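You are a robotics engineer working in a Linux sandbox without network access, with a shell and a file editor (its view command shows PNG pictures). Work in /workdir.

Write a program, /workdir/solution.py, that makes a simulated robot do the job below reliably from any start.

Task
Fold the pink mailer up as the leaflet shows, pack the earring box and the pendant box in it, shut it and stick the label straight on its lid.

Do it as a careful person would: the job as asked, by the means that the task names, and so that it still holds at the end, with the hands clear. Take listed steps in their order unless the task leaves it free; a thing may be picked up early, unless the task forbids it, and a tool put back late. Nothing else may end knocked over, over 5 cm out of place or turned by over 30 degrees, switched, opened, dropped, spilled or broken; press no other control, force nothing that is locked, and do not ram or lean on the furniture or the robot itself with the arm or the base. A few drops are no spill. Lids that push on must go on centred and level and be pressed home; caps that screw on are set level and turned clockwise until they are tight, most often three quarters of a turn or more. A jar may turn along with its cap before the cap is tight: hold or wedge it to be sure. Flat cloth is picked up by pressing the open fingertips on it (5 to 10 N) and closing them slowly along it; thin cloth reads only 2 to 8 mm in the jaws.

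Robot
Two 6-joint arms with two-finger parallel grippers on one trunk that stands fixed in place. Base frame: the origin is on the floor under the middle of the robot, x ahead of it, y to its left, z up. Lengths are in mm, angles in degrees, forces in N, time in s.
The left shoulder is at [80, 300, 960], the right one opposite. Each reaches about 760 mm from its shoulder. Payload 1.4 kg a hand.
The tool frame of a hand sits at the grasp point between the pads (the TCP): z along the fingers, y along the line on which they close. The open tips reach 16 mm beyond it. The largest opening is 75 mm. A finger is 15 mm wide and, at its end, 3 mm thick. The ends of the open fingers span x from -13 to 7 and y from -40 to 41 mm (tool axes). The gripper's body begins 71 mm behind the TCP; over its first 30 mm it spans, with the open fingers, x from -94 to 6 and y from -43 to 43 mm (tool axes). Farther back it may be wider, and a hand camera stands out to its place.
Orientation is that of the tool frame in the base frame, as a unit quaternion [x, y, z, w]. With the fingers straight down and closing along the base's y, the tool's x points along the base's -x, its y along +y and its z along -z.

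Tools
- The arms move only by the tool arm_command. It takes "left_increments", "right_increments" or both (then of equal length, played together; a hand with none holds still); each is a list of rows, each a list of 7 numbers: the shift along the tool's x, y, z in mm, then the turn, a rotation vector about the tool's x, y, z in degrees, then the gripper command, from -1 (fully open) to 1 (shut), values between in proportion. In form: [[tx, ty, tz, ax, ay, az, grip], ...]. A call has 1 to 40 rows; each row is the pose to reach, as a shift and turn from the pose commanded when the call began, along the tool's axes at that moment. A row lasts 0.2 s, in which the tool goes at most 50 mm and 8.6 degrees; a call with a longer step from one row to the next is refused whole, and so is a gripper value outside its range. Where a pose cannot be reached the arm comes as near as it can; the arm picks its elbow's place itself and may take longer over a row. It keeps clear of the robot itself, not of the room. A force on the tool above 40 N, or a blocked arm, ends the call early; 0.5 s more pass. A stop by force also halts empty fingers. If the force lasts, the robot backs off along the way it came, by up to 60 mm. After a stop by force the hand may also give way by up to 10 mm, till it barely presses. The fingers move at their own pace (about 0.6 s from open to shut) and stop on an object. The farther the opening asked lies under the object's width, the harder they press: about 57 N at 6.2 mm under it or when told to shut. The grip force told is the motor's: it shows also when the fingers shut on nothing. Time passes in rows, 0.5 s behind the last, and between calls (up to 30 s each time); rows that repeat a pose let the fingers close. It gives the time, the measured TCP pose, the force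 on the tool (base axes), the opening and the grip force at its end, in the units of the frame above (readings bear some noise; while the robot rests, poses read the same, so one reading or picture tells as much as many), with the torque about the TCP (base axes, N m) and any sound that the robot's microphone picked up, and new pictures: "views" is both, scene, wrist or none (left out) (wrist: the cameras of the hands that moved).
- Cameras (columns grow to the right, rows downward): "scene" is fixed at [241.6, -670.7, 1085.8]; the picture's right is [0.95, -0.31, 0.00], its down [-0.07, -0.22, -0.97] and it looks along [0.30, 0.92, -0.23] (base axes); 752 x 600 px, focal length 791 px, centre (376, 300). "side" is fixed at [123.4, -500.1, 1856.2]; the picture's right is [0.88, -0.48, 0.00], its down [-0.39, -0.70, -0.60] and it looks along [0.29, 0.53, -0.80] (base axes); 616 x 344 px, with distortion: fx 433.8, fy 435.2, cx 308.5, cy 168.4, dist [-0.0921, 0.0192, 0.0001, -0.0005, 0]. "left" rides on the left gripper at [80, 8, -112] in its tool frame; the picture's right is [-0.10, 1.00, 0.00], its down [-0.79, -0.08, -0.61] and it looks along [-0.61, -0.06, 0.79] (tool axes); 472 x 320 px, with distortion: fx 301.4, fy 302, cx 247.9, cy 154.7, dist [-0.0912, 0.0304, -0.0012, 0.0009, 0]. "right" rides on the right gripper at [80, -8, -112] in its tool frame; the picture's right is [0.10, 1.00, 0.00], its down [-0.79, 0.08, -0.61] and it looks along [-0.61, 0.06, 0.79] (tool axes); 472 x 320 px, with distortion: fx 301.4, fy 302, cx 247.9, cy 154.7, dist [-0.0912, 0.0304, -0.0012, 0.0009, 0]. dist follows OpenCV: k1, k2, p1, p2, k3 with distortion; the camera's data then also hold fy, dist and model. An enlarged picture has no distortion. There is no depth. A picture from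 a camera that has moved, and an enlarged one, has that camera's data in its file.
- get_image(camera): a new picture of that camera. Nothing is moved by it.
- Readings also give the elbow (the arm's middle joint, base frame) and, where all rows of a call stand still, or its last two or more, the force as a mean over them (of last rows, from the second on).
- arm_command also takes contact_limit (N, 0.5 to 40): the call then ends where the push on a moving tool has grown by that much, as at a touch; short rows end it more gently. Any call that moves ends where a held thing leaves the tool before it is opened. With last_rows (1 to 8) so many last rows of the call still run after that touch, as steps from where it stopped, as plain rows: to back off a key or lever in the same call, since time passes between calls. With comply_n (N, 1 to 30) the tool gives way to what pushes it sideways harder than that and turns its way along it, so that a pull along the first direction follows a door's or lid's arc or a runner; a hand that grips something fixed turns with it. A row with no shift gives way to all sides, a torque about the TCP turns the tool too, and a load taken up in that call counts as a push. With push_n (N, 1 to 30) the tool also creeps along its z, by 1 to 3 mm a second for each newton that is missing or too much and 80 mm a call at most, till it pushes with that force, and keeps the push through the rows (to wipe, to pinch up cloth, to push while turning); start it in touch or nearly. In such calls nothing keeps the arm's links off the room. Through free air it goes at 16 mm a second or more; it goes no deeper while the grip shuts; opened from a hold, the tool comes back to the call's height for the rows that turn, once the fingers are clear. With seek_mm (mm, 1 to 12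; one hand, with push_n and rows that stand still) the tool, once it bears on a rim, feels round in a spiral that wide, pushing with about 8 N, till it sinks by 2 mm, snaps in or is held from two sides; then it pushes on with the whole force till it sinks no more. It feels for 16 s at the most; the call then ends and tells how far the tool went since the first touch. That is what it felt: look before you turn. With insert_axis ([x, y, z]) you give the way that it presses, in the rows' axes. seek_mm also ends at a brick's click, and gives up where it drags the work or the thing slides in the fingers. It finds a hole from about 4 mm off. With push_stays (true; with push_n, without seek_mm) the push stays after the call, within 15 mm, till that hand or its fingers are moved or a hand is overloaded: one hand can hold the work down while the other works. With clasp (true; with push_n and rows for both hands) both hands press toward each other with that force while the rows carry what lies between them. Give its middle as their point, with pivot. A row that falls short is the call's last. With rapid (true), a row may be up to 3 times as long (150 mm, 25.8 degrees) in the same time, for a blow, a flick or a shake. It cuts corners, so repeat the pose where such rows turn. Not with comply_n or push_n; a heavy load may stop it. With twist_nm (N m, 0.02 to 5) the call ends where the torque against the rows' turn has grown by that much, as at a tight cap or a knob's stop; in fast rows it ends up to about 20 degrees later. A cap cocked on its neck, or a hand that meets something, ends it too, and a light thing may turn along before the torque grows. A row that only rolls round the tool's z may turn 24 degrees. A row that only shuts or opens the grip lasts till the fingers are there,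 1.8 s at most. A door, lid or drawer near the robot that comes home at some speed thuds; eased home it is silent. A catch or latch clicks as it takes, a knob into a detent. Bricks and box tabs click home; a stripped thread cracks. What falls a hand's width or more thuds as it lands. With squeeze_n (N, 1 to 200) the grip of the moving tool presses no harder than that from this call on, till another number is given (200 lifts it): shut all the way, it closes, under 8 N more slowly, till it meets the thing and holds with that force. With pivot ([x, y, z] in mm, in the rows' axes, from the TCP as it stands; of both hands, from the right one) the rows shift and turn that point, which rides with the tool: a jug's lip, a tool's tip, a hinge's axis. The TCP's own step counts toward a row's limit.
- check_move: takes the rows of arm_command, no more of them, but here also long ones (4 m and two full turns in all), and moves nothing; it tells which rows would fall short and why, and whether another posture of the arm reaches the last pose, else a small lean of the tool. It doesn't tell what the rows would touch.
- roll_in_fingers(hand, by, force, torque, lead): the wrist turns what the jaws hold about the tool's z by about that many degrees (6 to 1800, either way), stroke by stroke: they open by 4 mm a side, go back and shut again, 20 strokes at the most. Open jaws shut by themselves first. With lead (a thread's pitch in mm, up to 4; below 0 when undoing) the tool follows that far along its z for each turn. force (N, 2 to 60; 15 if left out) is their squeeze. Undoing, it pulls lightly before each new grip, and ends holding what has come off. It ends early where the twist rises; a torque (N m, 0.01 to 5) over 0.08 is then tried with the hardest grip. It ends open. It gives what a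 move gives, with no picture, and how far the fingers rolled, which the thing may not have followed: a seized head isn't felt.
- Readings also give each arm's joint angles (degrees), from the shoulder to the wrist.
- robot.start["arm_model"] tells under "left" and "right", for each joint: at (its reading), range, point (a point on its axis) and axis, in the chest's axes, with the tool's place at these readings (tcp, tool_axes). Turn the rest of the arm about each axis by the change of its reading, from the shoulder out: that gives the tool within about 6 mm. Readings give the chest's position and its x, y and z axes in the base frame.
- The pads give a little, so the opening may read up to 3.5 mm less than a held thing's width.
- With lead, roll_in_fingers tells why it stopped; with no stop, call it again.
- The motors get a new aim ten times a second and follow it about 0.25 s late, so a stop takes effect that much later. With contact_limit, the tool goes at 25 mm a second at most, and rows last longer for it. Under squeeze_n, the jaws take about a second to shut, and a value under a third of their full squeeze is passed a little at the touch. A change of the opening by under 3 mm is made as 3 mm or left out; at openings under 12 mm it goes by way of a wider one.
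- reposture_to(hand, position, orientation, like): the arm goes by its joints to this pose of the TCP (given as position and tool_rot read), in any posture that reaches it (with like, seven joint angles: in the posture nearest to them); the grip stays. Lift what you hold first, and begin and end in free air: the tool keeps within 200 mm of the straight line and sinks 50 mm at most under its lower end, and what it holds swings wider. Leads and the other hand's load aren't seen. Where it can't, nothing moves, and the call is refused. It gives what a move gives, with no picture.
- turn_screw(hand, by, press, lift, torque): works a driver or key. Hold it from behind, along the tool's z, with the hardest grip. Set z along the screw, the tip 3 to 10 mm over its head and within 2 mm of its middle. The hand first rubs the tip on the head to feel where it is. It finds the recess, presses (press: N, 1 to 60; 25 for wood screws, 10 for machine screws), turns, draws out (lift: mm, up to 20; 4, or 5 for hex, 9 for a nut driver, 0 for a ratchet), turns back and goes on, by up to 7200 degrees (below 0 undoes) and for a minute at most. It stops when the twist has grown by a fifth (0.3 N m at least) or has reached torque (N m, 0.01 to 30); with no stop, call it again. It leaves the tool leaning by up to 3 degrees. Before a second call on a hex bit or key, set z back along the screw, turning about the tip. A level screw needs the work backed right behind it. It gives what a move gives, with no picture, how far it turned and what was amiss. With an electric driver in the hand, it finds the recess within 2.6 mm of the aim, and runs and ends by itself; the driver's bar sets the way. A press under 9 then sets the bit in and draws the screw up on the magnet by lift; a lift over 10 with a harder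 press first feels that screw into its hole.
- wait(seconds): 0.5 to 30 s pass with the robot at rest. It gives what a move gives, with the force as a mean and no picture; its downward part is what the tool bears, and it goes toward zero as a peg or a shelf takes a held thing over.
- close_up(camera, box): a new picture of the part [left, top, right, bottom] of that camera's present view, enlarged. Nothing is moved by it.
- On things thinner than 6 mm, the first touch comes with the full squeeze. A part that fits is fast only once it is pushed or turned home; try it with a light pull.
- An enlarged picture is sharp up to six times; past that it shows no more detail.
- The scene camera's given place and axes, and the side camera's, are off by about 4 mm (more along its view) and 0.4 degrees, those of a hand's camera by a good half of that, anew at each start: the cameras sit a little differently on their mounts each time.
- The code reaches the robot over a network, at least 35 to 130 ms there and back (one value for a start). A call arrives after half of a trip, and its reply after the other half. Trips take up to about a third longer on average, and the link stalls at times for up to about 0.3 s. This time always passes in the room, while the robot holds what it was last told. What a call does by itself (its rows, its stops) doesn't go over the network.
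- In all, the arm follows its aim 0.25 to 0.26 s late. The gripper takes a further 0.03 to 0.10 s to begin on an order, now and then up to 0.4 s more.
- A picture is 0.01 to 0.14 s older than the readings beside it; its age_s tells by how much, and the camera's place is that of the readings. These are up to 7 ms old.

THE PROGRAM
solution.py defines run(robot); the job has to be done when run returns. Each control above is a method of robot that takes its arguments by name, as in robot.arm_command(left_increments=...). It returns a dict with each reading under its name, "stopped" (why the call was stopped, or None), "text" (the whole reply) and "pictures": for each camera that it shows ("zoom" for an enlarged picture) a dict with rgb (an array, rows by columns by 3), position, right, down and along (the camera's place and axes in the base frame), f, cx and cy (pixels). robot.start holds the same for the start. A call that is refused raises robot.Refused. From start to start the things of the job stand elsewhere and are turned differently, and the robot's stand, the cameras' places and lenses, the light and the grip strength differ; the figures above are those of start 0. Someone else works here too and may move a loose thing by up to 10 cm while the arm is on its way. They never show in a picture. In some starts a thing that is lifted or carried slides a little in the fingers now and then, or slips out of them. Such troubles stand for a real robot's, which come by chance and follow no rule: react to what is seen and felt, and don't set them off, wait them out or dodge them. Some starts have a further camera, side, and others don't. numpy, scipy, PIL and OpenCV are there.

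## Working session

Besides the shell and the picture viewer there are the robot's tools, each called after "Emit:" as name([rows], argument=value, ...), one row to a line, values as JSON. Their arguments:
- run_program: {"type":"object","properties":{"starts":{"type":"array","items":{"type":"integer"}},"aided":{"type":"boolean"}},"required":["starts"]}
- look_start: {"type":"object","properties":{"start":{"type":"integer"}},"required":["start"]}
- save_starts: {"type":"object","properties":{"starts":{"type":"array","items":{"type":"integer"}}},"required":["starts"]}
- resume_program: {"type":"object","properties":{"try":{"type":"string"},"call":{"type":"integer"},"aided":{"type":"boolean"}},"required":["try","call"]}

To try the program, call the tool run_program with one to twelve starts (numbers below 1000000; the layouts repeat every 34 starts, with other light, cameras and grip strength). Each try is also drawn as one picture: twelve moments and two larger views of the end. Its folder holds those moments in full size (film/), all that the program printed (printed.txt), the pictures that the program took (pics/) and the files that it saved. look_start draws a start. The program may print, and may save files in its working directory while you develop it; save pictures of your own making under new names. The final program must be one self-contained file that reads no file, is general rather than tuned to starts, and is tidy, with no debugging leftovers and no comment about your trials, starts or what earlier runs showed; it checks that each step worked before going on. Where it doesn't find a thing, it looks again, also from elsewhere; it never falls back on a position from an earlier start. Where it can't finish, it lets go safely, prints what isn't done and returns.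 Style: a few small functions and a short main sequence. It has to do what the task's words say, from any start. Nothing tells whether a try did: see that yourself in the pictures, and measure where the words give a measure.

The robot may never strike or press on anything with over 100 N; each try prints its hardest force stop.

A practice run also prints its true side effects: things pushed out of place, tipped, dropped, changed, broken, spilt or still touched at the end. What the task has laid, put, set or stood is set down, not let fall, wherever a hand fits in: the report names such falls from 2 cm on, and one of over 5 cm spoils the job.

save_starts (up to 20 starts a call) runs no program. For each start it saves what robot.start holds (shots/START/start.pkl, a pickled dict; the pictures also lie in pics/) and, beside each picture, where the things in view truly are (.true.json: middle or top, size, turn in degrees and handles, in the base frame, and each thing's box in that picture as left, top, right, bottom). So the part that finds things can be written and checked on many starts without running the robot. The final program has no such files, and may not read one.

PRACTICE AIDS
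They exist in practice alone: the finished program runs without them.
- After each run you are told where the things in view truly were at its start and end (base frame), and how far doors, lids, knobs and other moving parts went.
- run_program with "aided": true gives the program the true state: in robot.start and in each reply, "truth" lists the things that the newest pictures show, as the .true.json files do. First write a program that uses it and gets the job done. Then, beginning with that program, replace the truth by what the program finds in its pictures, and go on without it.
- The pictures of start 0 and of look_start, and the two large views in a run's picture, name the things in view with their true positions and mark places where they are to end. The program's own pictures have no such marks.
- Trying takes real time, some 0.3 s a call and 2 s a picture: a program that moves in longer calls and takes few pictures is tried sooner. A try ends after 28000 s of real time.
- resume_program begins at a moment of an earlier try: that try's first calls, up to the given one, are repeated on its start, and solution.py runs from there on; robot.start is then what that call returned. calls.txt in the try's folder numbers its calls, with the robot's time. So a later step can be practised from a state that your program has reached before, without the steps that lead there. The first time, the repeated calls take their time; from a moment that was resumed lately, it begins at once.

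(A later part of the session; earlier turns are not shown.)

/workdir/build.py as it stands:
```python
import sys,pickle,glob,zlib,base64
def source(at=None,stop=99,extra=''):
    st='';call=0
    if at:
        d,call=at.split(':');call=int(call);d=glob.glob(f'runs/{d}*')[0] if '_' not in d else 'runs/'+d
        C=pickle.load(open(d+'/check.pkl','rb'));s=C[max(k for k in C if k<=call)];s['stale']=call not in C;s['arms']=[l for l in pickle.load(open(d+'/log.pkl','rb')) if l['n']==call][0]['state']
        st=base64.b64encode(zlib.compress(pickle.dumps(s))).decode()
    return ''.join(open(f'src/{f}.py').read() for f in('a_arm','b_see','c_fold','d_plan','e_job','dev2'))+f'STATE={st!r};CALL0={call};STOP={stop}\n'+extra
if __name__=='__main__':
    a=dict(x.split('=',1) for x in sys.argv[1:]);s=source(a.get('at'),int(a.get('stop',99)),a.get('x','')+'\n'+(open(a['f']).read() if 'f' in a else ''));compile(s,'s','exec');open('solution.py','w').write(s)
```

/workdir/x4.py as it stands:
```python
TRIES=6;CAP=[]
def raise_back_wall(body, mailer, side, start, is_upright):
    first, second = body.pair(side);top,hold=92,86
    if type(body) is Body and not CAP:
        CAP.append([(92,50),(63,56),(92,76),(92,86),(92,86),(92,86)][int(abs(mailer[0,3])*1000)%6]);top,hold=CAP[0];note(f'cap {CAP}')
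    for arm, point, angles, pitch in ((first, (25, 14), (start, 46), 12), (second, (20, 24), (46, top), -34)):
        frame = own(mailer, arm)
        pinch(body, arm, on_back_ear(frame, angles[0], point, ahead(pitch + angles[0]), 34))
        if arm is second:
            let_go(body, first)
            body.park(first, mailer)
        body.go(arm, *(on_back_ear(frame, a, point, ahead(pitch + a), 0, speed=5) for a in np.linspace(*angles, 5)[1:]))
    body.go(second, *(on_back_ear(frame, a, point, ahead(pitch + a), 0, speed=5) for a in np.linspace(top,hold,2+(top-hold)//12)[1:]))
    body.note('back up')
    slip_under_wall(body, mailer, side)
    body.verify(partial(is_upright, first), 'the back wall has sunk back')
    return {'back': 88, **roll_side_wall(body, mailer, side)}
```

```bash
cd /workdir && cat src/b_see.py
```

```text
def mirrored(half):
    return half + [(-u, v) for u, v in reversed(half)]


def cut_blank():
    """The panels by name: the panel each hangs on, the direction and distance of its crease, and its corners when flat."""
    panels = {'floor': (None, -Y, -51, mirrored([(80.8, -51), (80.8, 51)])),
              'front': ('floor', -Y, 51, mirrored([(78.4, -108.3), (78.4, -51)])),
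              'back': ('floor', Y, 51, mirrored([(78.4, 51), (78.4, 109.4)])),
              'lid': ('back', Y, 109.4, mirrored([(72.5, 109.4), (72.5, 209)])),
              'tuck': ('lid', Y, 209, mirrored([(68.8, 209), (68.8, 246), (62, 258), (50, 263)]))}
    ear = [(78.4, 51), (121, 51), (125.5, 57), (125.5, 92), (100, 107), (78.4, 108)]
    for side in (1, -1):
        for name, parent, corners in (
                ('wall', 'floor', [(80.8, -51.8), (138.8, -51.8), (138.8, 51.8), (80.8, 51.8)]),
                ('rim', ('wall', side), [(138.8, -49), (143.6, -49), (143.6, 49), (138.8, 49)]),
                ('lining', ('rim', side), [(143.6, -48.8), (200.3, -46), (200.3, 46), (143.6, 48.8)]),
                ('front ear', 'front', [(u, -v) for u, v in ear]),
                ('back ear', 'back', ear),
                ('wing', 'lid', [(72.5, 110), (90, 115.8), (108, 133.3), (122.6, 154.3), (122.6, 187.5), (72.5, 205)])):
            panels[name, side] = parent, side * X, corners[0][0], [(side * u, v) for u, v in corners]
    return panels


PANELS = cut_blank()


def folded(angles):
    """The panels' corners in the mailer's frame, with its creases at these angles. A wall's rim and lining turn as far as the wall."""
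    frames, faces = {None: pose(0.75 * Z)}, []
    angles = {**angles, **{(name, side): angles.get(('wall', side), 0) for name in ('rim', 'lining') for side in (1, -1)}}
    for name, (parent, out, distance, corners) in PANELS.items():
        frames[name] = frames[parent] @ pose(distance * out, turn(np.cross(out, Z), angles.get(name, 0))) @ pose(-distance * out)
        faces.append(apply(frames[name], np.c_[(corners + corners[-1:] * 4)[:8], np.zeros(8)]))
    return np.array(faces)


def cuboid(width, length, height):
    square = np.array([(1, -1, 0), (1, 1, 0), (-1, 1, 0), (-1, -1, 0)]) * (width / 2, length / 2, 0)
    sides = [[a, b, b + height * Z, a + height * Z] for a, b in zip(square, np.roll(square, 1, 0))]
    return np.array([square + height * Z] + sides * (height > 0))


def rim_points(faces, count):
    return np.linspace(faces, np.roll(faces, 1, 1), count, endpoint=False).reshape(-1, 3)


def outside(polygons, points):
    """How far points lie outside the nearest of some convex polygons."""
    corners = polygons[..., 0] + 1j * polygons[..., 1]
    edges = np.roll(corners, 1, 1) - corners
    offsets = ((points[..., 0] + 1j * points[..., 1])[..., None, None] - corners) * np.exp(-1j * np.angle(edges))
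    beyond = offsets.imag * np.copysign(abs(edges), (corners.conj() * edges).imag.sum(1, keepdims=True)) < 0
    return (abs(offsets - offsets.real.clip(0, abs(edges))).min(-1) * np.where(beyond.any(-1), 1, -1)).min(-1)


def signed_distance(mask):
    return np.where(mask, 0.5 - ndimage.distance_transform_edt(mask), ndimage.distance_transform_edt(~mask) - 0.5)


def sample(image, pixels):
    return ndimage.map_coordinates(image, np.moveaxis(pixels, -1, 0)[::-1], order=1, mode='nearest', output=float)


def painted(shape, polygons):
    image = np.zeros(shape, np.uint8)
    for polygon in polygons:
        cv2.fillConvexPoly(image, cv2.convexHull(np.int32(np.clip(polygon, -9000, 9000) * 16)), 1, shift=4)
    return image > 0


BLANK_MAP = ndimage.gaussian_filter(signed_distance(painted((1600, 1600), [2 * f[:, :2] + 800 for f in folded({})])), 1) / 2


def off_blank(frame, points):
    """How far points lie outside the flat blank."""
    return sample(BLANK_MAP, 2 * apply(inverse(frame), points)[..., :2] + 800)


def grown(mask, pixels):
    return cv2.dilate(np.uint8(mask), cv2.getStructuringElement(cv2.MORPH_ELLIPSE, (2 * pixels + 1,) * 2)) > 0


def patches(mask):
    return [contour[:, 0] for contour in cv2.findContours(np.uint8(mask), cv2.RETR_EXTERNAL, cv2.CHAIN_APPROX_NONE)[0]]


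def filled(mask):
    """The mask without holes, and without the notches that print leaves in a convex patch."""
    return ndimage.binary_fill_holes(mask) | painted(mask.shape, [
        patch for patch in patches(mask) if cv2.contourArea(patch) > 0.85 * cv2.contourArea(cv2.convexHull(patch))])


def border(mask, least):
    """The pixels round the patches of a mask that have at least this area, moved out to its very edge."""
    pixels = np.vstack([np.zeros((0, 2), int)] + [patch for patch in patches(mask) if cv2.contourArea(patch) > least])
    pixels = pixels[((pixels > 1) & (pixels < np.subtract(mask.shape[::-1], 2))).all(1)]
    inward = np.stack([cv2.Sobel(np.float32(mask), -1, *axis, ksize=5)[pixels[:, 1], pixels[:, 0]] for axis in ((1, 0), (0, 1))], -1)
    return pixels - 0.15 * unit(inward + 1e-6)


def thinned(points, most):
    return points[np.linspace(0, len(points) - 1, min(most, len(points)), dtype=int)]


@dataclass(eq=False)
class Camera:
    """A camera: the arm that it rides on, how far it is off its given place, how it shows the table and where the gripper."""
    name: str
    arm: Arm = None
    error: np.ndarray = field(default_factory=lambda: np.zeros(6))
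    grey: np.ndarray = None
    gripper: np.ndarray = None


class View:
    """One picture and the geometry of its camera."""

    def __init__(self, camera, picture):
        self.camera = camera
        self.rgb = cv2.GaussianBlur(np.float32(picture['rgb']), (0, 0), 0.8)
        self.shape = self.rgb.shape[:2]
        self.lens = np.array([[picture['f'], 0, picture['cx']], [0, picture.get('fy', picture['f']), picture['cy']], [0, 0, 1]])
        self.distortion = np.array(picture.get('dist', np.zeros(5)), float)
        self.given = pose(picture['position'], Rotation.from_matrix(np.transpose([picture[k] for k in ('right', 'down', 'along')])).as_matrix())
        if arm := camera.arm:
            self.links, self.given = arm.links, inverse(arm.forward(arm.joints)) @ arm.base @ self.given
        self.locate()

    def locate(self):
        self.place = self.given @ nudge(self.camera.error)
        if arm := self.camera.arm:
            self.place = arm.forward(self.links + arm.offsets) @ self.place

    def pixels(self, points):
        x, y, z = np.moveaxis(apply(inverse(self.place), points), -1, 0)
        x, y = x / np.maximum(z, 5), y / np.maximum(z, 5)
        k1, k2, p1, p2, _ = self.distortion
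        r = np.minimum(x * x + y * y, 1.5)
        stretch = 1 + k1 * r + k2 * r * r + 2 * p1 * np.clip(y, -1, 1) + 2 * p2 * np.clip(x, -1, 1)
        return np.stack([x * stretch + p2 * r, y * stretch + p1 * r], -1) * self.lens.diagonal()[:2] + self.lens[:2, 2]

    def rays(self, pixels):
        return np.c_[cv2.undistortPoints(pixels[:, None].astype(float), self.lens, self.distortion)[:, 0], np.ones(len(pixels))]

    def ground(self, rays, height):
        rays = rays @ self.place[:3, :3].T
        return self.place[:3, 3] + rays * ((TABLE + height - self.place[2, 3]) / np.minimum(rays[:, 2:], -0.01))

    def at(self, image, points):
        """What an image of this view holds at a grid of points; 0 outside the picture."""
        return cv2.remap(np.float32(image), np.float32(self.pixels(points)), None, cv2.INTER_LINEAR)

    @property
    def tones(self):
        return np.moveaxis(self.rgb / self.camera.grey, -1, 0)

    @cached_property
    def pink(self):
        r, g, b = self.tones
        return (r - g > 0.05 + 0.1 * g) & (b > 0.88 * g) & (b - g < 0.55 * (r - g))

    @cached_property
    def purple(self):
        r, g, b = self.tones
        return (b - g > 0.05 + 0.2 * g) & (r > g) & (b > r)

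    @cached_property
    def dark(self):
        return (self.tones.max(0) < 0.55) & ~self.pink & ~self.purple

    @cached_property
    def lightness(self):
        """How light each pixel is against its wider surroundings."""
        light = self.rgb.min(-1)
        return light / cv2.medianBlur(np.uint8(np.where(self.dark, np.median(light[~self.dark]), light)), 151).clip(1)

    @cached_property
    def white(self):
        return self.lightness > 1.15

    @cached_property
    def black(self):
        black = self.dark & (self.lightness < 0.5) & ~self.camera.gripper
        return black & ndimage.binary_opening(ndimage.binary_fill_holes(black), iterations=2)

    @cached_property
    def plain(self):
        smooth = cv2.GaussianBlur(np.log(self.rgb + 10), (0, 0), 1)
        return (cv2.morphologyEx(smooth, cv2.MORPH_GRADIENT, np.ones((5, 5))).max(-1) < 0.12) & ~self.dark


CELL = 5
GRID = np.stack(np.meshgrid(np.arange(0, 950, CELL), np.arange(-650, 650, CELL), TABLE, indexing='ij'), -1)[:, :, 0]


def learn_camera(camera, views):
    """The table may look warm or cool, but neither green nor pink."""
    views = [view for view in views if view.camera is camera]
    colours = np.vstack([view.at(view.rgb, GRID[80:125, 60:210]).reshape(-1, 3) for view in views])
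    r, g, b = colours.T
    colours = colours[(abs(r + b - 2 * g) < 0.2 * g) & (abs(r - b) < 0.5 * g)]
    camera.grey = np.median(colours[colours[:, 1] > 0.65 * np.percentile(colours[:, 1], 85)], axis=0)
    camera.gripper = grown(np.mean([view.dark for view in views], axis=0) > 0.75, 5) & bool(camera.arm)


def share(views, colour, height=0):
    """For each cell at this height over the table, the share of the hands' views in which it has a colour."""
    points, views = GRID + height * Z, [view for view in views if view.camera.arm]
    weights = [view.at(~view.camera.gripper, points) * (unit(view.place[:3, 3] - points)[..., 2] - 0.25).clip(0) for view in views]
    return sum(weight * view.at(getattr(view, colour), points) for view, weight in zip(views, weights)) / (sum(weights) + 0.02)


class Sighting:
    """The outline of a thing's colour in one view: of the patches near its first face, and within reach of where its faces are thought to be."""

    def __init__(self, view, colour, faces, reach):
        self.view = view
        self.scale = np.linalg.norm(faces[0, 0] - view.place[:3, 3]) / view.lens[0, 0]
        mask = ndimage.binary_fill_holes(view.pink) if colour == 'pink' else filled(getattr(view, colour))
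        hidden = view.camera.gripper | (view.purple & ~mask)
        if colour == 'pink':
            hidden |= ndimage.binary_opening(view.dark, iterations=2)
        hidden[[0, -1]] = hidden[:, [0, -1]] = True
        self.distances = signed_distance(mask | grown(hidden, 3)).clip(0)
        seed = mask & (signed_distance(painted(view.shape, view.pixels(faces[:1]))) * self.scale < reach)
        pixels = border(ndimage.binary_propagation(seed, mask=mask), 400 / self.scale ** 2)
        near = outside(view.pixels(faces), pixels) * self.scale < reach
        self.pixels = thinned(pixels[near & (sample(grown(hidden, 5), pixels) == 0)], 200)

    def misses(self, faces):
        return self.scale * np.r_[outside(self.view.pixels(faces), self.pixels), sample(self.distances, self.view.pixels(rim_points(faces, 3)))]


@dataclass(eq=False)
class Thing:
    """A box of a size or, with no size, the mailer with its creases at angles."""
    name: str
    colour: str
    size: tuple = None
    height: float = 0
    frame: np.ndarray = None
    angles: dict = field(default_factory=dict)
    seen: dict = field(default_factory=dict)

    def shape(self, angles=()):
        return cuboid(*self.size) if self.size else folded({**self.angles, **dict(angles)})

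    @property
    def faces(self):
        return apply(self.frame, self.shape())

    def spot(self, views):
        """Finds the thing roughly, as a patch of its colour and outline anywhere on the table."""
        shape = self.shape()
        reach = int(abs(shape).max() / CELL) + 10
        points = CELL * (np.indices((2 * reach + 1,) * 2).transpose(1, 2, 0) - reach)
        off = outside(shape[:1] if self.size else shape, points)
        flower = (np.linalg.norm(points, axis=-1) < 9) & (self.colour == 'black')
        pattern = np.float32((2.0 * (off < 1) - (off < 18) - 4 * flower) / (off < 1).sum())
        evidence, yaws = np.float32(share(views, self.colour, self.height + shape[0, 0, 2])), range(0, 360, 6)
        scores = np.array([cv2.filter2D(evidence, -1, ndimage.rotate(pattern, yaw, reshape=False, order=1)) for yaw in yaws])
        k, i, j = np.unravel_index(scores.argmax(), scores.shape)
        note(f'spot {self.name} {scores.max():.2f}')
        if scores.max() < 0.25:
            raise Mishap(f'the {self.name} is not in sight')
        self.frame = lying(*GRID[i, j, :2], yaws[k], self.height)

    def search(self, views):
        """Finds the thing roughly within a hand's width of where it was."""
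        sightings, shape = [Sighting(view, self.colour, self.faces, 130) for view in views], self.shape()
        shifts = range(-110, 111, 20)
        self.frame = min((self.frame @ nudge((x, y, 0, 0, 0, yaw)) for x, y, yaw in product(shifts, shifts, range(-30, 31, 15))),
                         key=lambda frame: sum(abs(s.misses(apply(frame, shape))).clip(0, 30).sum() for s in sightings))

    def fit(self, views, folds=()):
        """Fits place and creases to the outlines, if it can. The creases in folds may have gone to those angles."""
        folds = dict(folds)
        creases = list({**self.angles, **folds})
        spread = np.array([10, 10, 5] + [25 if crease in folds else 5 for crease in creases])

        def faces(x):
            return apply(lying(*x[:3], self.height), self.shape(zip(creases, x[3:])))

        def misses(x):
            now = faces(x)
            return [sighting.misses(now) for sighting in sightings]

        def refine(guess):
            change = 0.0 * spread
            for scale in (6, 1.5):
                result = least_squares(lambda d: np.r_[softened(np.concatenate(misses(guess + d * spread)), scale), 2 * d],
                                       change, max_nfev=15, ftol=1e-4)
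                change = result.x
            return result.cost + abs(guess - after).max() / 3, list(guess + change * spread)
        before, after = (np.r_[place_of(self.frame), [{**self.angles, **new}.get(crease, 0) for crease in creases]] for new in ({}, folds))
        guesses = np.linspace(after, before, 3 if folds else 1)
        sightings = [Sighting(view, self.colour, np.vstack([faces(guess) for guess in guesses]), 10 if self.size else 25) for view in views]
        x = min(map(refine, guesses))[1]
        found = sum(len(sighting.pixels) for sighting in sightings) > 100 + 3 * np.sum(abs(np.concatenate(misses(x))) > 4.5)
        note(f'fit {self.name[:4]} {sum(len(sighting.pixels) for sighting in sightings)} {np.sum(abs(np.concatenate(misses(x))) > 4.5)}')
        if found:
            self.frame, self.seen = lying(*x[:3], self.height), dict(zip(creases, x[3:]))
            self.angles.update({crease: angle if angle and self.seen[crease] / angle > 0.75 else self.seen[crease] for crease, angle in folds.items()})
        return found

    def follow(self, views, guesses=((),)):
        if any(self.fit(views, folds) for folds in guesses):
            return True
        self.search(views)
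        return any(self.fit(views, folds) for folds in guesses)


def calibrate(views, blank):
    """Fits the joints' offsets, the cameras' errors and the blank's place to the blank's outline in all views.

    Gives that place and the share of the outline that it explains."""
    edges, blank_spot = {}, pose(blank[:3, 3])
    for view in views:
        pixels = border(view.pink, 1500)
        pixels = pixels[sample(grown(~grown(~view.dark & ~view.purple, 2), 7), pixels) == 0]
        if len(pixels) > 50:
            edges[view] = view.rays(thinned(pixels, 130))
    cameras = list(dict.fromkeys(view.camera for view in views))
    arms = [camera.arm for camera in cameras if camera.arm]
    spread = np.array([(0.7, 0.7, 0.7, 4, 2, 4), (14, 7, 4, 0.3, 1, 0)] * len(arms)
                      + [np.multiply((3, 3, 6, 0.4, 0.4, 0.4), 0.55 if camera.arm else 1) for camera in cameras])

    def misses(x):
        rows = iter(x[3:].reshape(-1, 6) * spread)
        for arm in arms:
            arm.offsets, arm.base = next(rows), blank_spot @ nudge(next(rows)) @ inverse(blank_spot)
        for camera in cameras:
            camera.error = next(rows)
        for view in views:
            view.locate()
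        return off_blank(lying(*x[:3]), np.vstack([view.ground(rays, 1.2) for view, rays in edges.items()]))
    x = np.r_[place_of(blank), np.zeros(spread.size)]
    first = abs(misses(x)) < 60
    for scale in (12, 4, 1):
        near = abs(misses(x)) < 4 * scale
        x = least_squares(lambda x: np.r_[softened(misses(x)[near], scale), 2.5 * scale ** 0.5 * x[3:]], x, max_nfev=25, ftol=1e-5).x
    note(f'calibrated {np.mean(abs(misses(x)[first]) < 2.5):.2f}')
    return lying(*x[:3]), np.mean(abs(misses(x)[first]) < 2.5)


def softened(misses, scale):
    """Misses whose squares grow ever more slowly beyond scale."""
    return np.sign(misses) * scale * np.sqrt(np.log1p((misses / scale) ** 2))
```

```bash
cd /workdir && rm -rf src_117 && cp -r src src_120 && python build.py f=x4.py && du -sh runs && df -h /workdir | tail -1
```

```text
17G	runs
/dev/vda        252G   19G   63G  23% /
```

Emit:
run_program(starts=[249,254,256,257,258,259,260,261,262,263,264,265], aided=true)

```text
start 249: the program ran to its end; ended at 920 s after 372 calls; force stops 0; side effects: mailer flap is still touched; picture: runs/120_start249/film.png
truly, at the start (base frame, mm): pink mailer middle [320.0, 170.0, 741.0], turned -108.0 degrees; earring box middle [328.0, 339.0, 751.0], turned 101.0 degrees; pink mailer inside top [324.0, 169.0, 742.0], turned -108.0 degrees; pendant box middle [524.0, 206.0, 751.0], turned 105.0 degrees; label middle [464.0, -223.0, 802.0], turned -109.0 degrees; pink mailer right inner wall middle [268.0, 6.0, 741.0], turned to -0.0 degrees (shut 90.0, open 0.0); pink mailer right wall top middle [277.0, 36.0, 741.0], turned to -0.0 degrees (shut 90.0, open 0.0); pink mailer right outer wall middle [287.0, 65.0, 741.0], turned to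 -0.0 degrees (shut 90.0, open 0.0); pink mailer left outer wall middle [353.0, 275.0, 741.0], turned to -0.0 degrees (shut 90.0, open 0.0); pink mailer left front ear middle [276.0, 290.0, 741.0], turned to -0.0 degrees (shut 90.0, open 0.0); pink mailer front wall middle [244.0, 194.0, 741.0], turned to 0.0 degrees (shut 90.0, open 0.0); pink mailer left wall top middle [363.0, 305.0, 741.0], turned to -0.0 degrees (shut 90.0, open 0.0); pink mailer right back ear middle [364.0, 51.0, 741.0], turned to 0.0 degrees (shut 90.0, open 0.0); pink mailer right front ear middle [215.0, 98.0, 741.0], turned to -0.0 degrees (shut 90.0, open 0.0); pink mailer left inner wall middle [372.0, 334.0, 741.0], turned to -0.0 degrees (shut 90.0, open 0.0); pink mailer left back ear middle [425.0, 242.0, 741.0], turned to 0.0 degrees (shut 90.0, open 0.0)
truly, at the end (base frame, mm): pink mailer middle [304.0, -298.0, 741.0], turned -19.0 degrees; earring box middle [261.0, -274.0, 751.0], turned 71.0 degrees; pink mailer inside top [306.0, -294.0, 742.0], turned -19.0 degrees; pendant box middle [356.0, 73.0, 749.0], turned 88.0 degrees; label middle [464.0, -223.0, 802.0], turned -109.0 degrees; pink mailer left back ear middle [240.0, -245.0, 768.0], turned to 89.5 degrees (shut 90.0, open 0.0); pink mailer left lid wing middle [231.0, -222.0, 850.0], turned to 1.3 degrees (shut 90.0, open 0.0); pink mailer back wall middle [321.0, -250.0, 770.0], turned to 90.8 degrees (shut 90.0, open 0.0); pink mailer left outer wall middle [228.0, -271.0, 770.0], turned to 89.5 degrees (shut 90.0, open 0.0); pink mailer left inner wall middle [233.0, -273.0, 771.0], turned to 90.9 degrees (shut 90.0, open 0.0); pink mailer left wall top middle [230.0, -272.0, 799.0], turned to 88.3 degrees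 (shut 90.0, open 0.0); pink mailer lid middle [320.0, -253.0, 849.0], turned to 1.9 degrees (shut 90.0, open 0.0); pink mailer tuck flap middle [319.0, -257.0, 924.0], turned to 1.1 degrees (shut 90.0, open 0.0); pink mailer left front ear middle [221.0, -299.0, 768.0], turned to 89.5 degrees (shut 90.0, open 0.0); pink mailer right wall top middle [378.0, -324.0, 799.0], turned to 87.2 degrees (shut 90.0, open 0.0); pink mailer front wall middle [287.0, -346.0, 770.0], turned to 90.5 degrees (shut 90.0, open 0.0)
truly, parts that move: pink mailer right inner wall turns from 90 (shut) to 0 (open) degrees: -0 at the start, -0 to 104.4 on the way, 92.1 at the end; pink mailer right wall top turns from 90 (shut) to 0 (open) degrees: -0 at the start, -0 to 100.4 on the way, 87.2 at the end; pink mailer right outer wall turns from 90 (shut) to 0 (open) degrees: -0 at the start, -0 to 90.4 on the way, 89.5 at the end; pink mailer left outer wall turns from 90 (shut) to 0 (open) degrees: -0 at the start, -0.5 to 89.7 on the way, 89.5 at the end; pink mailer left front ear turns from 90 (shut) to 0 (open) degrees: -0 at the start, -78.4 to 172.1 on the way, 89.5 at the end; pink mailer front wall turns from 90 (shut) to 0 (open) degrees: 0 at the start, 0 to 163.9 on the way, 90.5 at the end; pink mailer left wall top turns from 90 (shut) to 0 (open) degrees: -0 at the start, -0 to 100.4 on the way, 88.3 at the end; pink mailer right back ear turns from 90 (shut) to 0 (open) degrees: 0 at the start, -0.4 to 172 on the way, 89.5 at the end
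372 GAVE UP pack the pendant box

start 254: the program ran to its end; ended at 1197 s after 460 calls; force stops 0; side effects: none; picture: runs/120_start254/film.png
truly, at the start (base frame, mm): pink mailer middle [325.0, -59.0, 741.0], turned -91.0 degrees; earring box middle [264.0, 232.0, 749.0], turned -43.0 degrees; pink mailer inside top [329.0, -59.0, 742.0], turned -91.0 degrees; pendant box middle [484.0, 196.0, 749.0], turned -83.0 degrees; label middle [462.0, -241.0, 802.0], turned -122.0 degrees; pink mailer front wall middle [246.0, -58.0, 741.0], turned to 0.0 degrees (shut 90.0, open 0.0); pink mailer right front ear middle [246.0, -158.0, 741.0], turned to -0.0 degrees (shut 90.0, open 0.0); pink mailer left inner wall middle [328.0, 113.0, 741.0], turned to -0.0 degrees (shut 90.0, open 0.0); pink mailer left wall top middle [327.0, 82.0, 741.0], turned to -0.0 degrees (shut 90.0, open 0.0); pink mailer right outer wall middle [324.0, -169.0, 741.0], turned to -0.0 degrees (shut 90.0, open 0.0); pink mailer left outer wall middle [327.0, 51.0, 741.0], turned to -0.0 degrees (shut 90.0, open 0.0); pink mailer right wall top middle [323.0, -200.0, 741.0], turned to -0.0 degrees (shut 90.0, open 0.0); pink mailer left front ear middle [248.0, 43.0, 741.0], turned to -0.0 degrees (shut 90.0, open 0.0); pink mailer right inner wall middle [323.0, -231.0, 741.0], turned to -0.0 degrees (shut 90.0, open 0.0); pink mailer right back ear middle [402.0, -161.0, 741.0], turned to 0.0 degrees (shut 90.0, open 0.0); pink mailer back wall middle [405.0, -60.0, 741.0], turned to -0.0 degrees (shut 90.0, open 0.0)
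truly, at the end (base frame, mm): pink mailer middle [367.0, 30.0, 741.0], turned -93.0 degrees; earring box middle [367.0, 69.0, 751.0], turned 86.0 degrees; pink mailer inside top [371.0, 30.0, 742.0], turned -93.0 degrees; pendant box middle [366.0, 1.0, 751.0], turned -95.0 degrees; label middle [365.0, 3.0, 798.0], turned -93.0 degrees; daisy clay bead middle [335.0, 370.0, 748.0], turned -90.0 degrees; pink mailer right wall top middle [364.0, -48.0, 799.0], turned to 87.4 degrees (shut 90.0, open 0.0); pink mailer left wall top middle [371.0, 109.0, 799.0], turned to 89.0 degrees (shut 90.0, open 0.0); white clay bead middle [405.0, 370.0, 745.0], turned -90.0 degrees; label stand middle [463.0, -242.0, 771.0], turned -122.0 degrees; pink mailer left front ear middle [342.0, 110.0, 769.0], turned to 89.4 degrees (shut 90.0, open 0.0); pink mailer right front ear middle [335.0, -47.0, 769.0], turned to 89.5 degrees (shut 90.0, open 0.0); pink mailer right outer wall middle [364.0, -51.0, 770.0], turned to 89.5 degrees (shut 90.0, open 0.0); pink mailer right inner wall middle [364.0, -45.0, 771.0], turned to 91.9 degrees (shut 90.0, open 0.0); pink mailer right lid wing middle [364.0, -42.0, 775.0], turned to 90.4 degrees (shut 90.0, open 0.0); pink mailer left outer wall middle [371.0, 111.0, 770.0], turned to 89.5 degrees (shut 90.0, open 0.0)
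truly, parts that move: pink mailer front wall turns from 90 (shut) to 0 (open) degrees: 0 at the start, 0 to 163.5 on the way, 89.3 at the end; pink mailer right front ear turns from 90 (shut) to 0 (open) degrees: -0 at the start, -77.3 to 172.1 on the way, 89.5 at the end; pink mailer left inner wall turns from 90 (shut) to 0 (open) degrees: -0 at the start, -0 to 102.4 on the way, 90.3 at the end; pink mailer left wall top turns from 90 (shut) to 0 (open) degrees: -0 at the start, -0 to 100.5 on the way, 89 at the end; pink mailer right outer wall turns from 90 (shut) to 0 (open) degrees: -0 at the start, -0.1 to 90.4 on the way, 89.5 at the end; pink mailer left outer wall turns from 90 (shut) to 0 (open) degrees: -0 at the start, -0.2 to 89.7 on the way, 89.5 at the end; pink mailer right wall top turns from 90 (shut) to 0 (open) degrees: -0 at the start, -0 to 100.6 on the way, 87.4 at the end; pink mailer left front ear turns from 90 (shut) to 0 (open) degrees: -0 at the start, -77.3 to 172.1 on the way, 89.4 at the end
460 DONE

start 256: the program ran to its end; ended at 934 s after 362 calls; force stops 0; side effects: none; picture: runs/120_start256/film.png
truly, at the start (base frame, mm): pink mailer middle [473.0, 115.0, 741.0], turned -93.0 degrees; earring box middle [376.0, 347.0, 749.0], turned -171.0 degrees; pink mailer inside top [477.0, 115.0, 742.0], turned -93.0 degrees; pendant box middle [635.0, 308.0, 749.0], turned -42.0 degrees; label middle [506.0, -230.0, 802.0], turned -72.0 degrees; pink mailer right front ear middle [389.0, 19.0, 741.0], turned to -0.0 degrees (shut 90.0, open 0.0); pink mailer front wall middle [393.0, 119.0, 741.0], turned to 0.0 degrees (shut 90.0, open 0.0); pink mailer right wall top middle [465.0, -26.0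, 741.0], turned to -0.0 degrees (shut 90.0, open 0.0); pink mailer right inner wall middle [464.0, -56.0, 741.0], turned to -0.0 degrees (shut 90.0, open 0.0); pink mailer right outer wall middle [467.0, 5.0, 741.0], turned to -0.0 degrees (shut 90.0, open 0.0); pink mailer left front ear middle [400.0, 220.0, 741.0], turned to -0.0 degrees (shut 90.0, open 0.0); pink mailer left wall top middle [480.0, 256.0, 741.0], turned to -0.0 degrees (shut 90.0, open 0.0); pink mailer left outer wall middle [478.0, 225.0, 741.0], turned to -0.0 degrees (shut 90.0, open 0.0); pink mailer left inner wall middle [482.0, 287.0, 741.0], turned to -0.0 degrees (shut 90.0, open 0.0); daisy clay bead middle [435.0, 420.0, 748.0], turned -90.0 degrees; pink mailer right back ear middle [546.0, 11.0, 741.0], turned to 0.0 degrees (shut 90.0, open 0.0)
truly, at the end (base frame, mm): pink mailer middle [429.0, -1.0, 771.0], turned -98.0 degrees; earring box middle [376.0, 347.0, 749.0], turned -171.0 degrees; pink mailer inside top [433.0, -2.0, 769.0], turned -98.0 degrees; pendant box middle [621.0, 359.0, 749.0], turned -70.0 degrees; label middle [506.0, -230.0, 802.0], turned -72.0 degrees; pink mailer left inner wall middle [455.0, 169.0, 772.0], turned to 1.9 degrees (shut 90.0, open 0.0); pink mailer left wall top middle [450.0, 139.0, 771.0], turned to -0.2 degrees (shut 90.0, open 0.0); pink mailer left front ear middle [433.0, 78.0, 810.0], turned to 88.1 degrees (shut 90.0, open 0.0); pink mailer left outer wall middle [445.0, 108.0, 771.0], turned to 0.6 degrees (shut 90.0, open 0.0); label stand middle [507.0, -230.0, 771.0], turned -72.0 degrees; pink mailer right wall top middle [440.0, -122.0, 809.0], turned to 30.0 degrees (shut 90.0, open 0.0); black clay slug middle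 [435.0, -370.0, 747.0], turned -90.0 degrees; pink mailer right inner wall middle [454.0, -101.0, 824.0], turned to 64.7 degrees (shut 90.0, open 0.0); pink mailer right outer wall middle [428.0, -101.0, 789.0], turned to 50.1 degrees (shut 90.0, open 0.0); purple clay slug middle [505.0, -375.0, 747.0], turned -90.0 degrees; pink mailer right front ear middle [411.0, -78.0, 810.0], turned to 89.2 degrees (shut 90.0, open 0.0)
truly, parts that move: pink mailer right front ear turns from 90 (shut) to 0 (open) degrees: -0 at the start, -76 to 172.1 on the way, 89.2 at the end; pink mailer front wall turns from 90 (shut) to 0 (open) degrees: 0 at the start, 0 to 163.1 on the way, 90.2 at the end; pink mailer right wall top turns from 90 (shut) to 0 (open) degrees: -0 at the start, -0 to 67.1 on the way, 30 at the end; pink mailer right inner wall turns from 90 (shut) to 0 (open) degrees: -0 at the start, -0 to 116.9 on the way, 64.7 at the end; pink mailer right outer wall turns from 90 (shut) to 0 (open) degrees: -0 at the start, -0.6 to 90.1 on the way, 50.1 at the end; pink mailer left front ear turns from 90 (shut) to 0 (open) degrees: -0 at the start, -76 to 172.1 on the way, 88.1 at the end; pink mailer left wall top turns from 90 (shut) to 0 (open) degrees: -0 at the start, -0.2 to 14.1 on the way, -0.2 at the end; pink mailer left outer wall turns from 90 (shut) to 0 (open) degrees: -0 at the start, -0.2 to 8.1 on the way, 0.6 at the end
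362 GAVE UP stand the back wall up and roll a side wall

start 257: the program ran to its end; ended at 1059 s after 401 calls; force stops 0; side effects: none; picture: runs/120_start257/film.png
truly, at the start (base frame, mm): pink mailer middle [355.0, -110.0, 741.0], turned -64.0 degrees; earring box middle [425.0, 213.0, 749.0], turned -21.0 degrees; pink mailer inside top [358.0, -108.0, 742.0], turned -64.0 degrees; pendant box middle [552.0, 91.0, 750.0], turned -145.0 degrees; label middle [557.0, -379.0, 802.0], turned -116.0 degrees; pink mailer right front ear middle [328.0, -235.0, 741.0], turned to -0.0 degrees (shut 90.0, open 0.0); pink mailer left inner wall middle [280.0, 45.0, 741.0], turned to 0.0 degrees (shut 90.0, open 0.0); pink mailer left wall top middle [293.0, 17.0, 741.0], turned to 0.0 degrees (shut 90.0, open 0.0); pink mailer right outer wall middle [403.0, -209.0, 741.0], turned to -0.0 degrees (shut 90.0, open 0.0); pink mailer left back ear middle [382.0, 14.0, 741.0], turned to 0.0 degrees (shut 90.0, open 0.0); pink mailer right wall top middle [416.0, -237.0, 741.0], turned to -0.0 degrees (shut 90.0, open 0.0); pink mailer front wall middle [283.0, -145.0, 741.0], turned to -0.0 degrees (shut 90.0, open 0.0); pink mailer left outer wall middle [307.0, -11.0, 741.0], turned to -0.0 degrees (shut 90.0, open 0.0); pink mailer right inner wall middle [430.0, -265.0, 741.0], turned to -0.0 degrees (shut 90.0, open 0.0); pink mailer left lid wing middle [458.0, 44.0, 741.0], turned to 0.0 degrees (shut 90.0, open 0.0); pink mailer right back ear middle [469.0, -167.0, 741.0], turned to 0.0 degrees (shut 90.0, open 0.0)
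truly, at the end (base frame, mm): pink mailer middle [412.0, 7.0, 741.0], turned -100.0 degrees; earring box middle [415.0, 44.0, 751.0], turned 79.0 degrees; pink mailer inside top [416.0, 6.0, 742.0], turned -100.0 degrees; pendant box middle [404.0, -22.0, 751.0], turned -102.0 degrees; label middle [412.0, -17.0, 798.0], turned -100.0 degrees; daisy clay bead middle [385.0, 270.0, 748.0], turned -90.0 degrees; brass spacer bead middle [385.0, 330.0, 744.0], turned -90.0 degrees; white clay bead middle [455.0, 270.0, 745.0], turned -90.0 degrees; pink mailer right wall top middle [399.0, -71.0, 799.0], turned to 87.7 degrees (shut 90.0, open 0.0); pink clay bead middle [455.0, 330.0, 746.0], turned -90.0 degrees; pink mailer left wall top middle [426.0, 84.0, 799.0], turned to 88.2 degrees (shut 90.0, open 0.0); pink mailer right front ear middle [370.0, -66.0, 769.0], turned to 89.4 degrees (shut 90.0, open 0.0); pink mailer right outer wall middle [399.0, -73.0, 770.0], turned to 89.5 degrees (shut 90.0, open 0.0); pink mailer left front ear middle [397.0, 89.0, 769.0], turned to 89.4 degrees (shut 90.0, open 0.0); pen finial middle [375.0, 400.0, 747.0], turned -90.0 degrees; pink mailer right inner wall middle [400.0, -68.0, 771.0], turned to 91.5 degrees (shut 90.0, open 0.0)
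truly, parts that move: pink mailer right front ear turns from 90 (shut) to 0 (open) degrees: -0 at the start, -79.9 to 172.1 on the way, 89.4 at the end; pink mailer left inner wall turns from 90 (shut) to 0 (open) degrees: 0 at the start, -0.4 to 104.1 on the way, 91.1 at the end; pink mailer left wall top turns from 90 (shut) to 0 (open) degrees: 0 at the start, -0.2 to 100.5 on the way, 88.2 at the end; pink mailer right outer wall turns from 90 (shut) to 0 (open) degrees: -0 at the start, -0 to 90.4 on the way, 89.5 at the end; pink mailer left back ear turns from 90 (shut) to 0 (open) degrees: 0 at the start, -0.5 to 172 on the way, 89.5 at the end; pink mailer right wall top turns from 90 (shut) to 0 (open) degrees: -0 at the start, -0 to 100.2 on the way, 87.7 at the end; pink mailer front wall turns from 90 (shut) to 0 (open) degrees: -0 at the start, -0 to 164.4 on the way, 89.3 at the end; pink mailer left outer wall turns from 90 (shut) to 0 (open) degrees: -0 at the start, -0 to 89.7 on the way, 89.5 at the end
401 DONE

start 258: the program ran to its end; ended at 1082 s after 397 calls; force stops 0; side effects: none; picture: runs/120_start258/film.png
truly, at the start (base frame, mm): pink mailer middle [470.0, -91.0, 741.0], turned -108.0 degrees; earring box middle [510.0, 180.0, 749.0], turned 92.0 degrees; pink mailer inside top [474.0, -92.0, 742.0], turned -108.0 degrees; pendant box middle [641.0, 80.0, 749.0], turned -117.0 degrees; label middle [522.0, -400.0, 802.0], turned -92.0 degrees; pink mailer right front ear middle [364.0, -162.0, 741.0], turned to -0.0 degrees (shut 90.0, open 0.0); pink mailer right inner wall middle [416.0, -254.0, 741.0], turned to -0.0 degrees (shut 90.0, open 0.0); pink mailer right wall top middle [425.0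, -225.0, 741.0], turned to -0.0 degrees (shut 90.0, open 0.0); pink mailer right outer wall middle [435.0, -195.0, 741.0], turned to -0.0 degrees (shut 90.0, open 0.0); pink mailer front wall middle [395.0, -66.0, 741.0], turned to 0.0 degrees (shut 90.0, open 0.0); pink mailer right back ear middle [512.0, -211.0, 741.0], turned to 0.0 degrees (shut 90.0, open 0.0); pen finial middle [475.0, 400.0, 747.0], turned -90.0 degrees; pink mailer back wall middle [546.0, -116.0, 741.0], turned to -0.0 degrees (shut 90.0, open 0.0); brass spacer bead middle [475.0, 490.0, 744.0], turned -90.0 degrees; label stand middle [524.0, -400.0, 771.0], turned -92.0 degrees; pink mailer right lid wing middle [592.0, -231.0, 741.0], turned to 0.0 degrees (shut 90.0, open 0.0)
truly, at the end (base frame, mm): pink mailer middle [417.0, -11.0, 741.0], turned -76.0 degrees; earring box middle [408.0, 26.0, 751.0], turned 14.0 degrees; pink mailer inside top [421.0, -10.0, 742.0], turned -76.0 degrees; pendant box middle [426.0, -40.0, 751.0], turned -77.0 degrees; label middle [424.0, -34.0, 798.0], turned -76.0 degrees; pink mailer left wall top middle [397.0, 65.0, 799.0], turned to 88.8 degrees (shut 90.0, open 0.0); pink mailer right wall top middle [437.0, -87.0, 799.0], turned to 88.4 degrees (shut 90.0, open 0.0); pink mailer right front ear middle [408.0, -94.0, 769.0], turned to 89.4 degrees (shut 90.0, open 0.0); daisy clay bead middle [485.0, 270.0, 748.0], turned -90.0 degrees; pink mailer left outer wall middle [397.0, 67.0, 770.0], turned to 89.5 degrees (shut 90.0, open 0.0); pink mailer left front ear middle [369.0, 58.0, 769.0], turned to 89.4 degrees (shut 90.0, open 0.0); pink mailer left inner wall middle [398.0, 62.0, 771.0], turned to 90.5 degrees (shut 90.0, open 0.0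); pink mailer left lid wing middle [399.0, 59.0, 775.0], turned to 90.8 degrees (shut 90.0, open 0.0); pink mailer left back ear middle [425.0, 72.0, 768.0], turned to 89.5 degrees (shut 90.0, open 0.0); pink mailer right outer wall middle [437.0, -90.0, 770.0], turned to 89.5 degrees (shut 90.0, open 0.0); pink mailer right lid wing middle [435.0, -82.0, 775.0], turned to 89.0 degrees (shut 90.0, open 0.0)
truly, parts that move: pink mailer right front ear turns from 90 (shut) to 0 (open) degrees: -0 at the start, -75.2 to 172.1 on the way, 89.4 at the end; pink mailer right inner wall turns from 90 (shut) to 0 (open) degrees: -0 at the start, -0 to 104.6 on the way, 90.9 at the end; pink mailer right wall top turns from 90 (shut) to 0 (open) degrees: -0 at the start, -0 to 100.7 on the way, 88.4 at the end; pink mailer right outer wall turns from 90 (shut) to 0 (open) degrees: -0 at the start, -0 to 89.7 on the way, 89.5 at the end; pink mailer front wall turns from 90 (shut) to 0 (open) degrees: 0 at the start, 0 to 162.7 on the way, 89.4 at the end; pink mailer right back ear turns from 90 (shut) to 0 (open) degrees: 0 at the start, 0 to 172 on the way, 89.5 at the end; pink mailer back wall turns from 90 (shut) to 0 (open) degrees: -0 at the start, -1.8 to 92.2 on the way, 90.9 at the end; pink mailer right lid wing turns from 90 (shut) to 0 (open) degrees: 0 at the start, 0 to 172.1 on the way, 89 at the end
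397 DONE

start 259: the program ran to its end; ended at 1004 s after 385 calls; force stops 0; side effects: none; picture: runs/120_start259/film.png
truly, at the start (base frame, mm): pink mailer middle [347.0, 28.0, 741.0], turned -65.0 degrees; earring box middle [546.0, 319.0, 749.0], turned 11.0 degrees; pink mailer inside top [351.0, 30.0, 742.0], turned -65.0 degrees; pendant box middle [308.0, 329.0, 749.0], turned -29.0 degrees; label middle [499.0, -162.0, 802.0], turned -113.0 degrees; pink mailer front wall middle [275.0, -5.0, 741.0], turned to 0.0 degrees (shut 90.0, open 0.0); pink mailer right front ear middle [318.0, -96.0, 741.0], turned to -0.0 degrees (shut 90.0, open 0.0); pink mailer left inner wall middle [276.0, 185.0, 741.0], turned to -0.0 degrees (shut 90.0, open 0.0); pink mailer left wall top middle [289.0, 157.0, 741.0], turned to -0.0 degrees (shut 90.0, open 0.0); pink mailer left back ear middle [377.0, 152.0, 741.0], turned to 0.0 degrees (shut 90.0, open 0.0); pink mailer left outer wall middle [302.0, 128.0, 741.0], turned to -0.0 degrees (shut 90.0, open 0.0); pink mailer right outer wall middle [393.0, -72.0, 741.0], turned to -0.0 degrees (shut 90.0, open 0.0); pink mailer right wall top middle [406.0, -100.0, 741.0], turned to -0.0 degrees (shut 90.0, open 0.0); pink mailer left front ear middle [234.0, 87.0, 741.0], turned to -0.0 degrees (shut 90.0, open 0.0); pink mailer left lid wing middle [454.0, 180.0, 741.0], turned to 0.0 degrees (shut 90.0, open 0.0); pink mailer right inner wall middle [419.0, -128.0, 741.0], turned to -0.0 degrees (shut 90.0, open 0.0)
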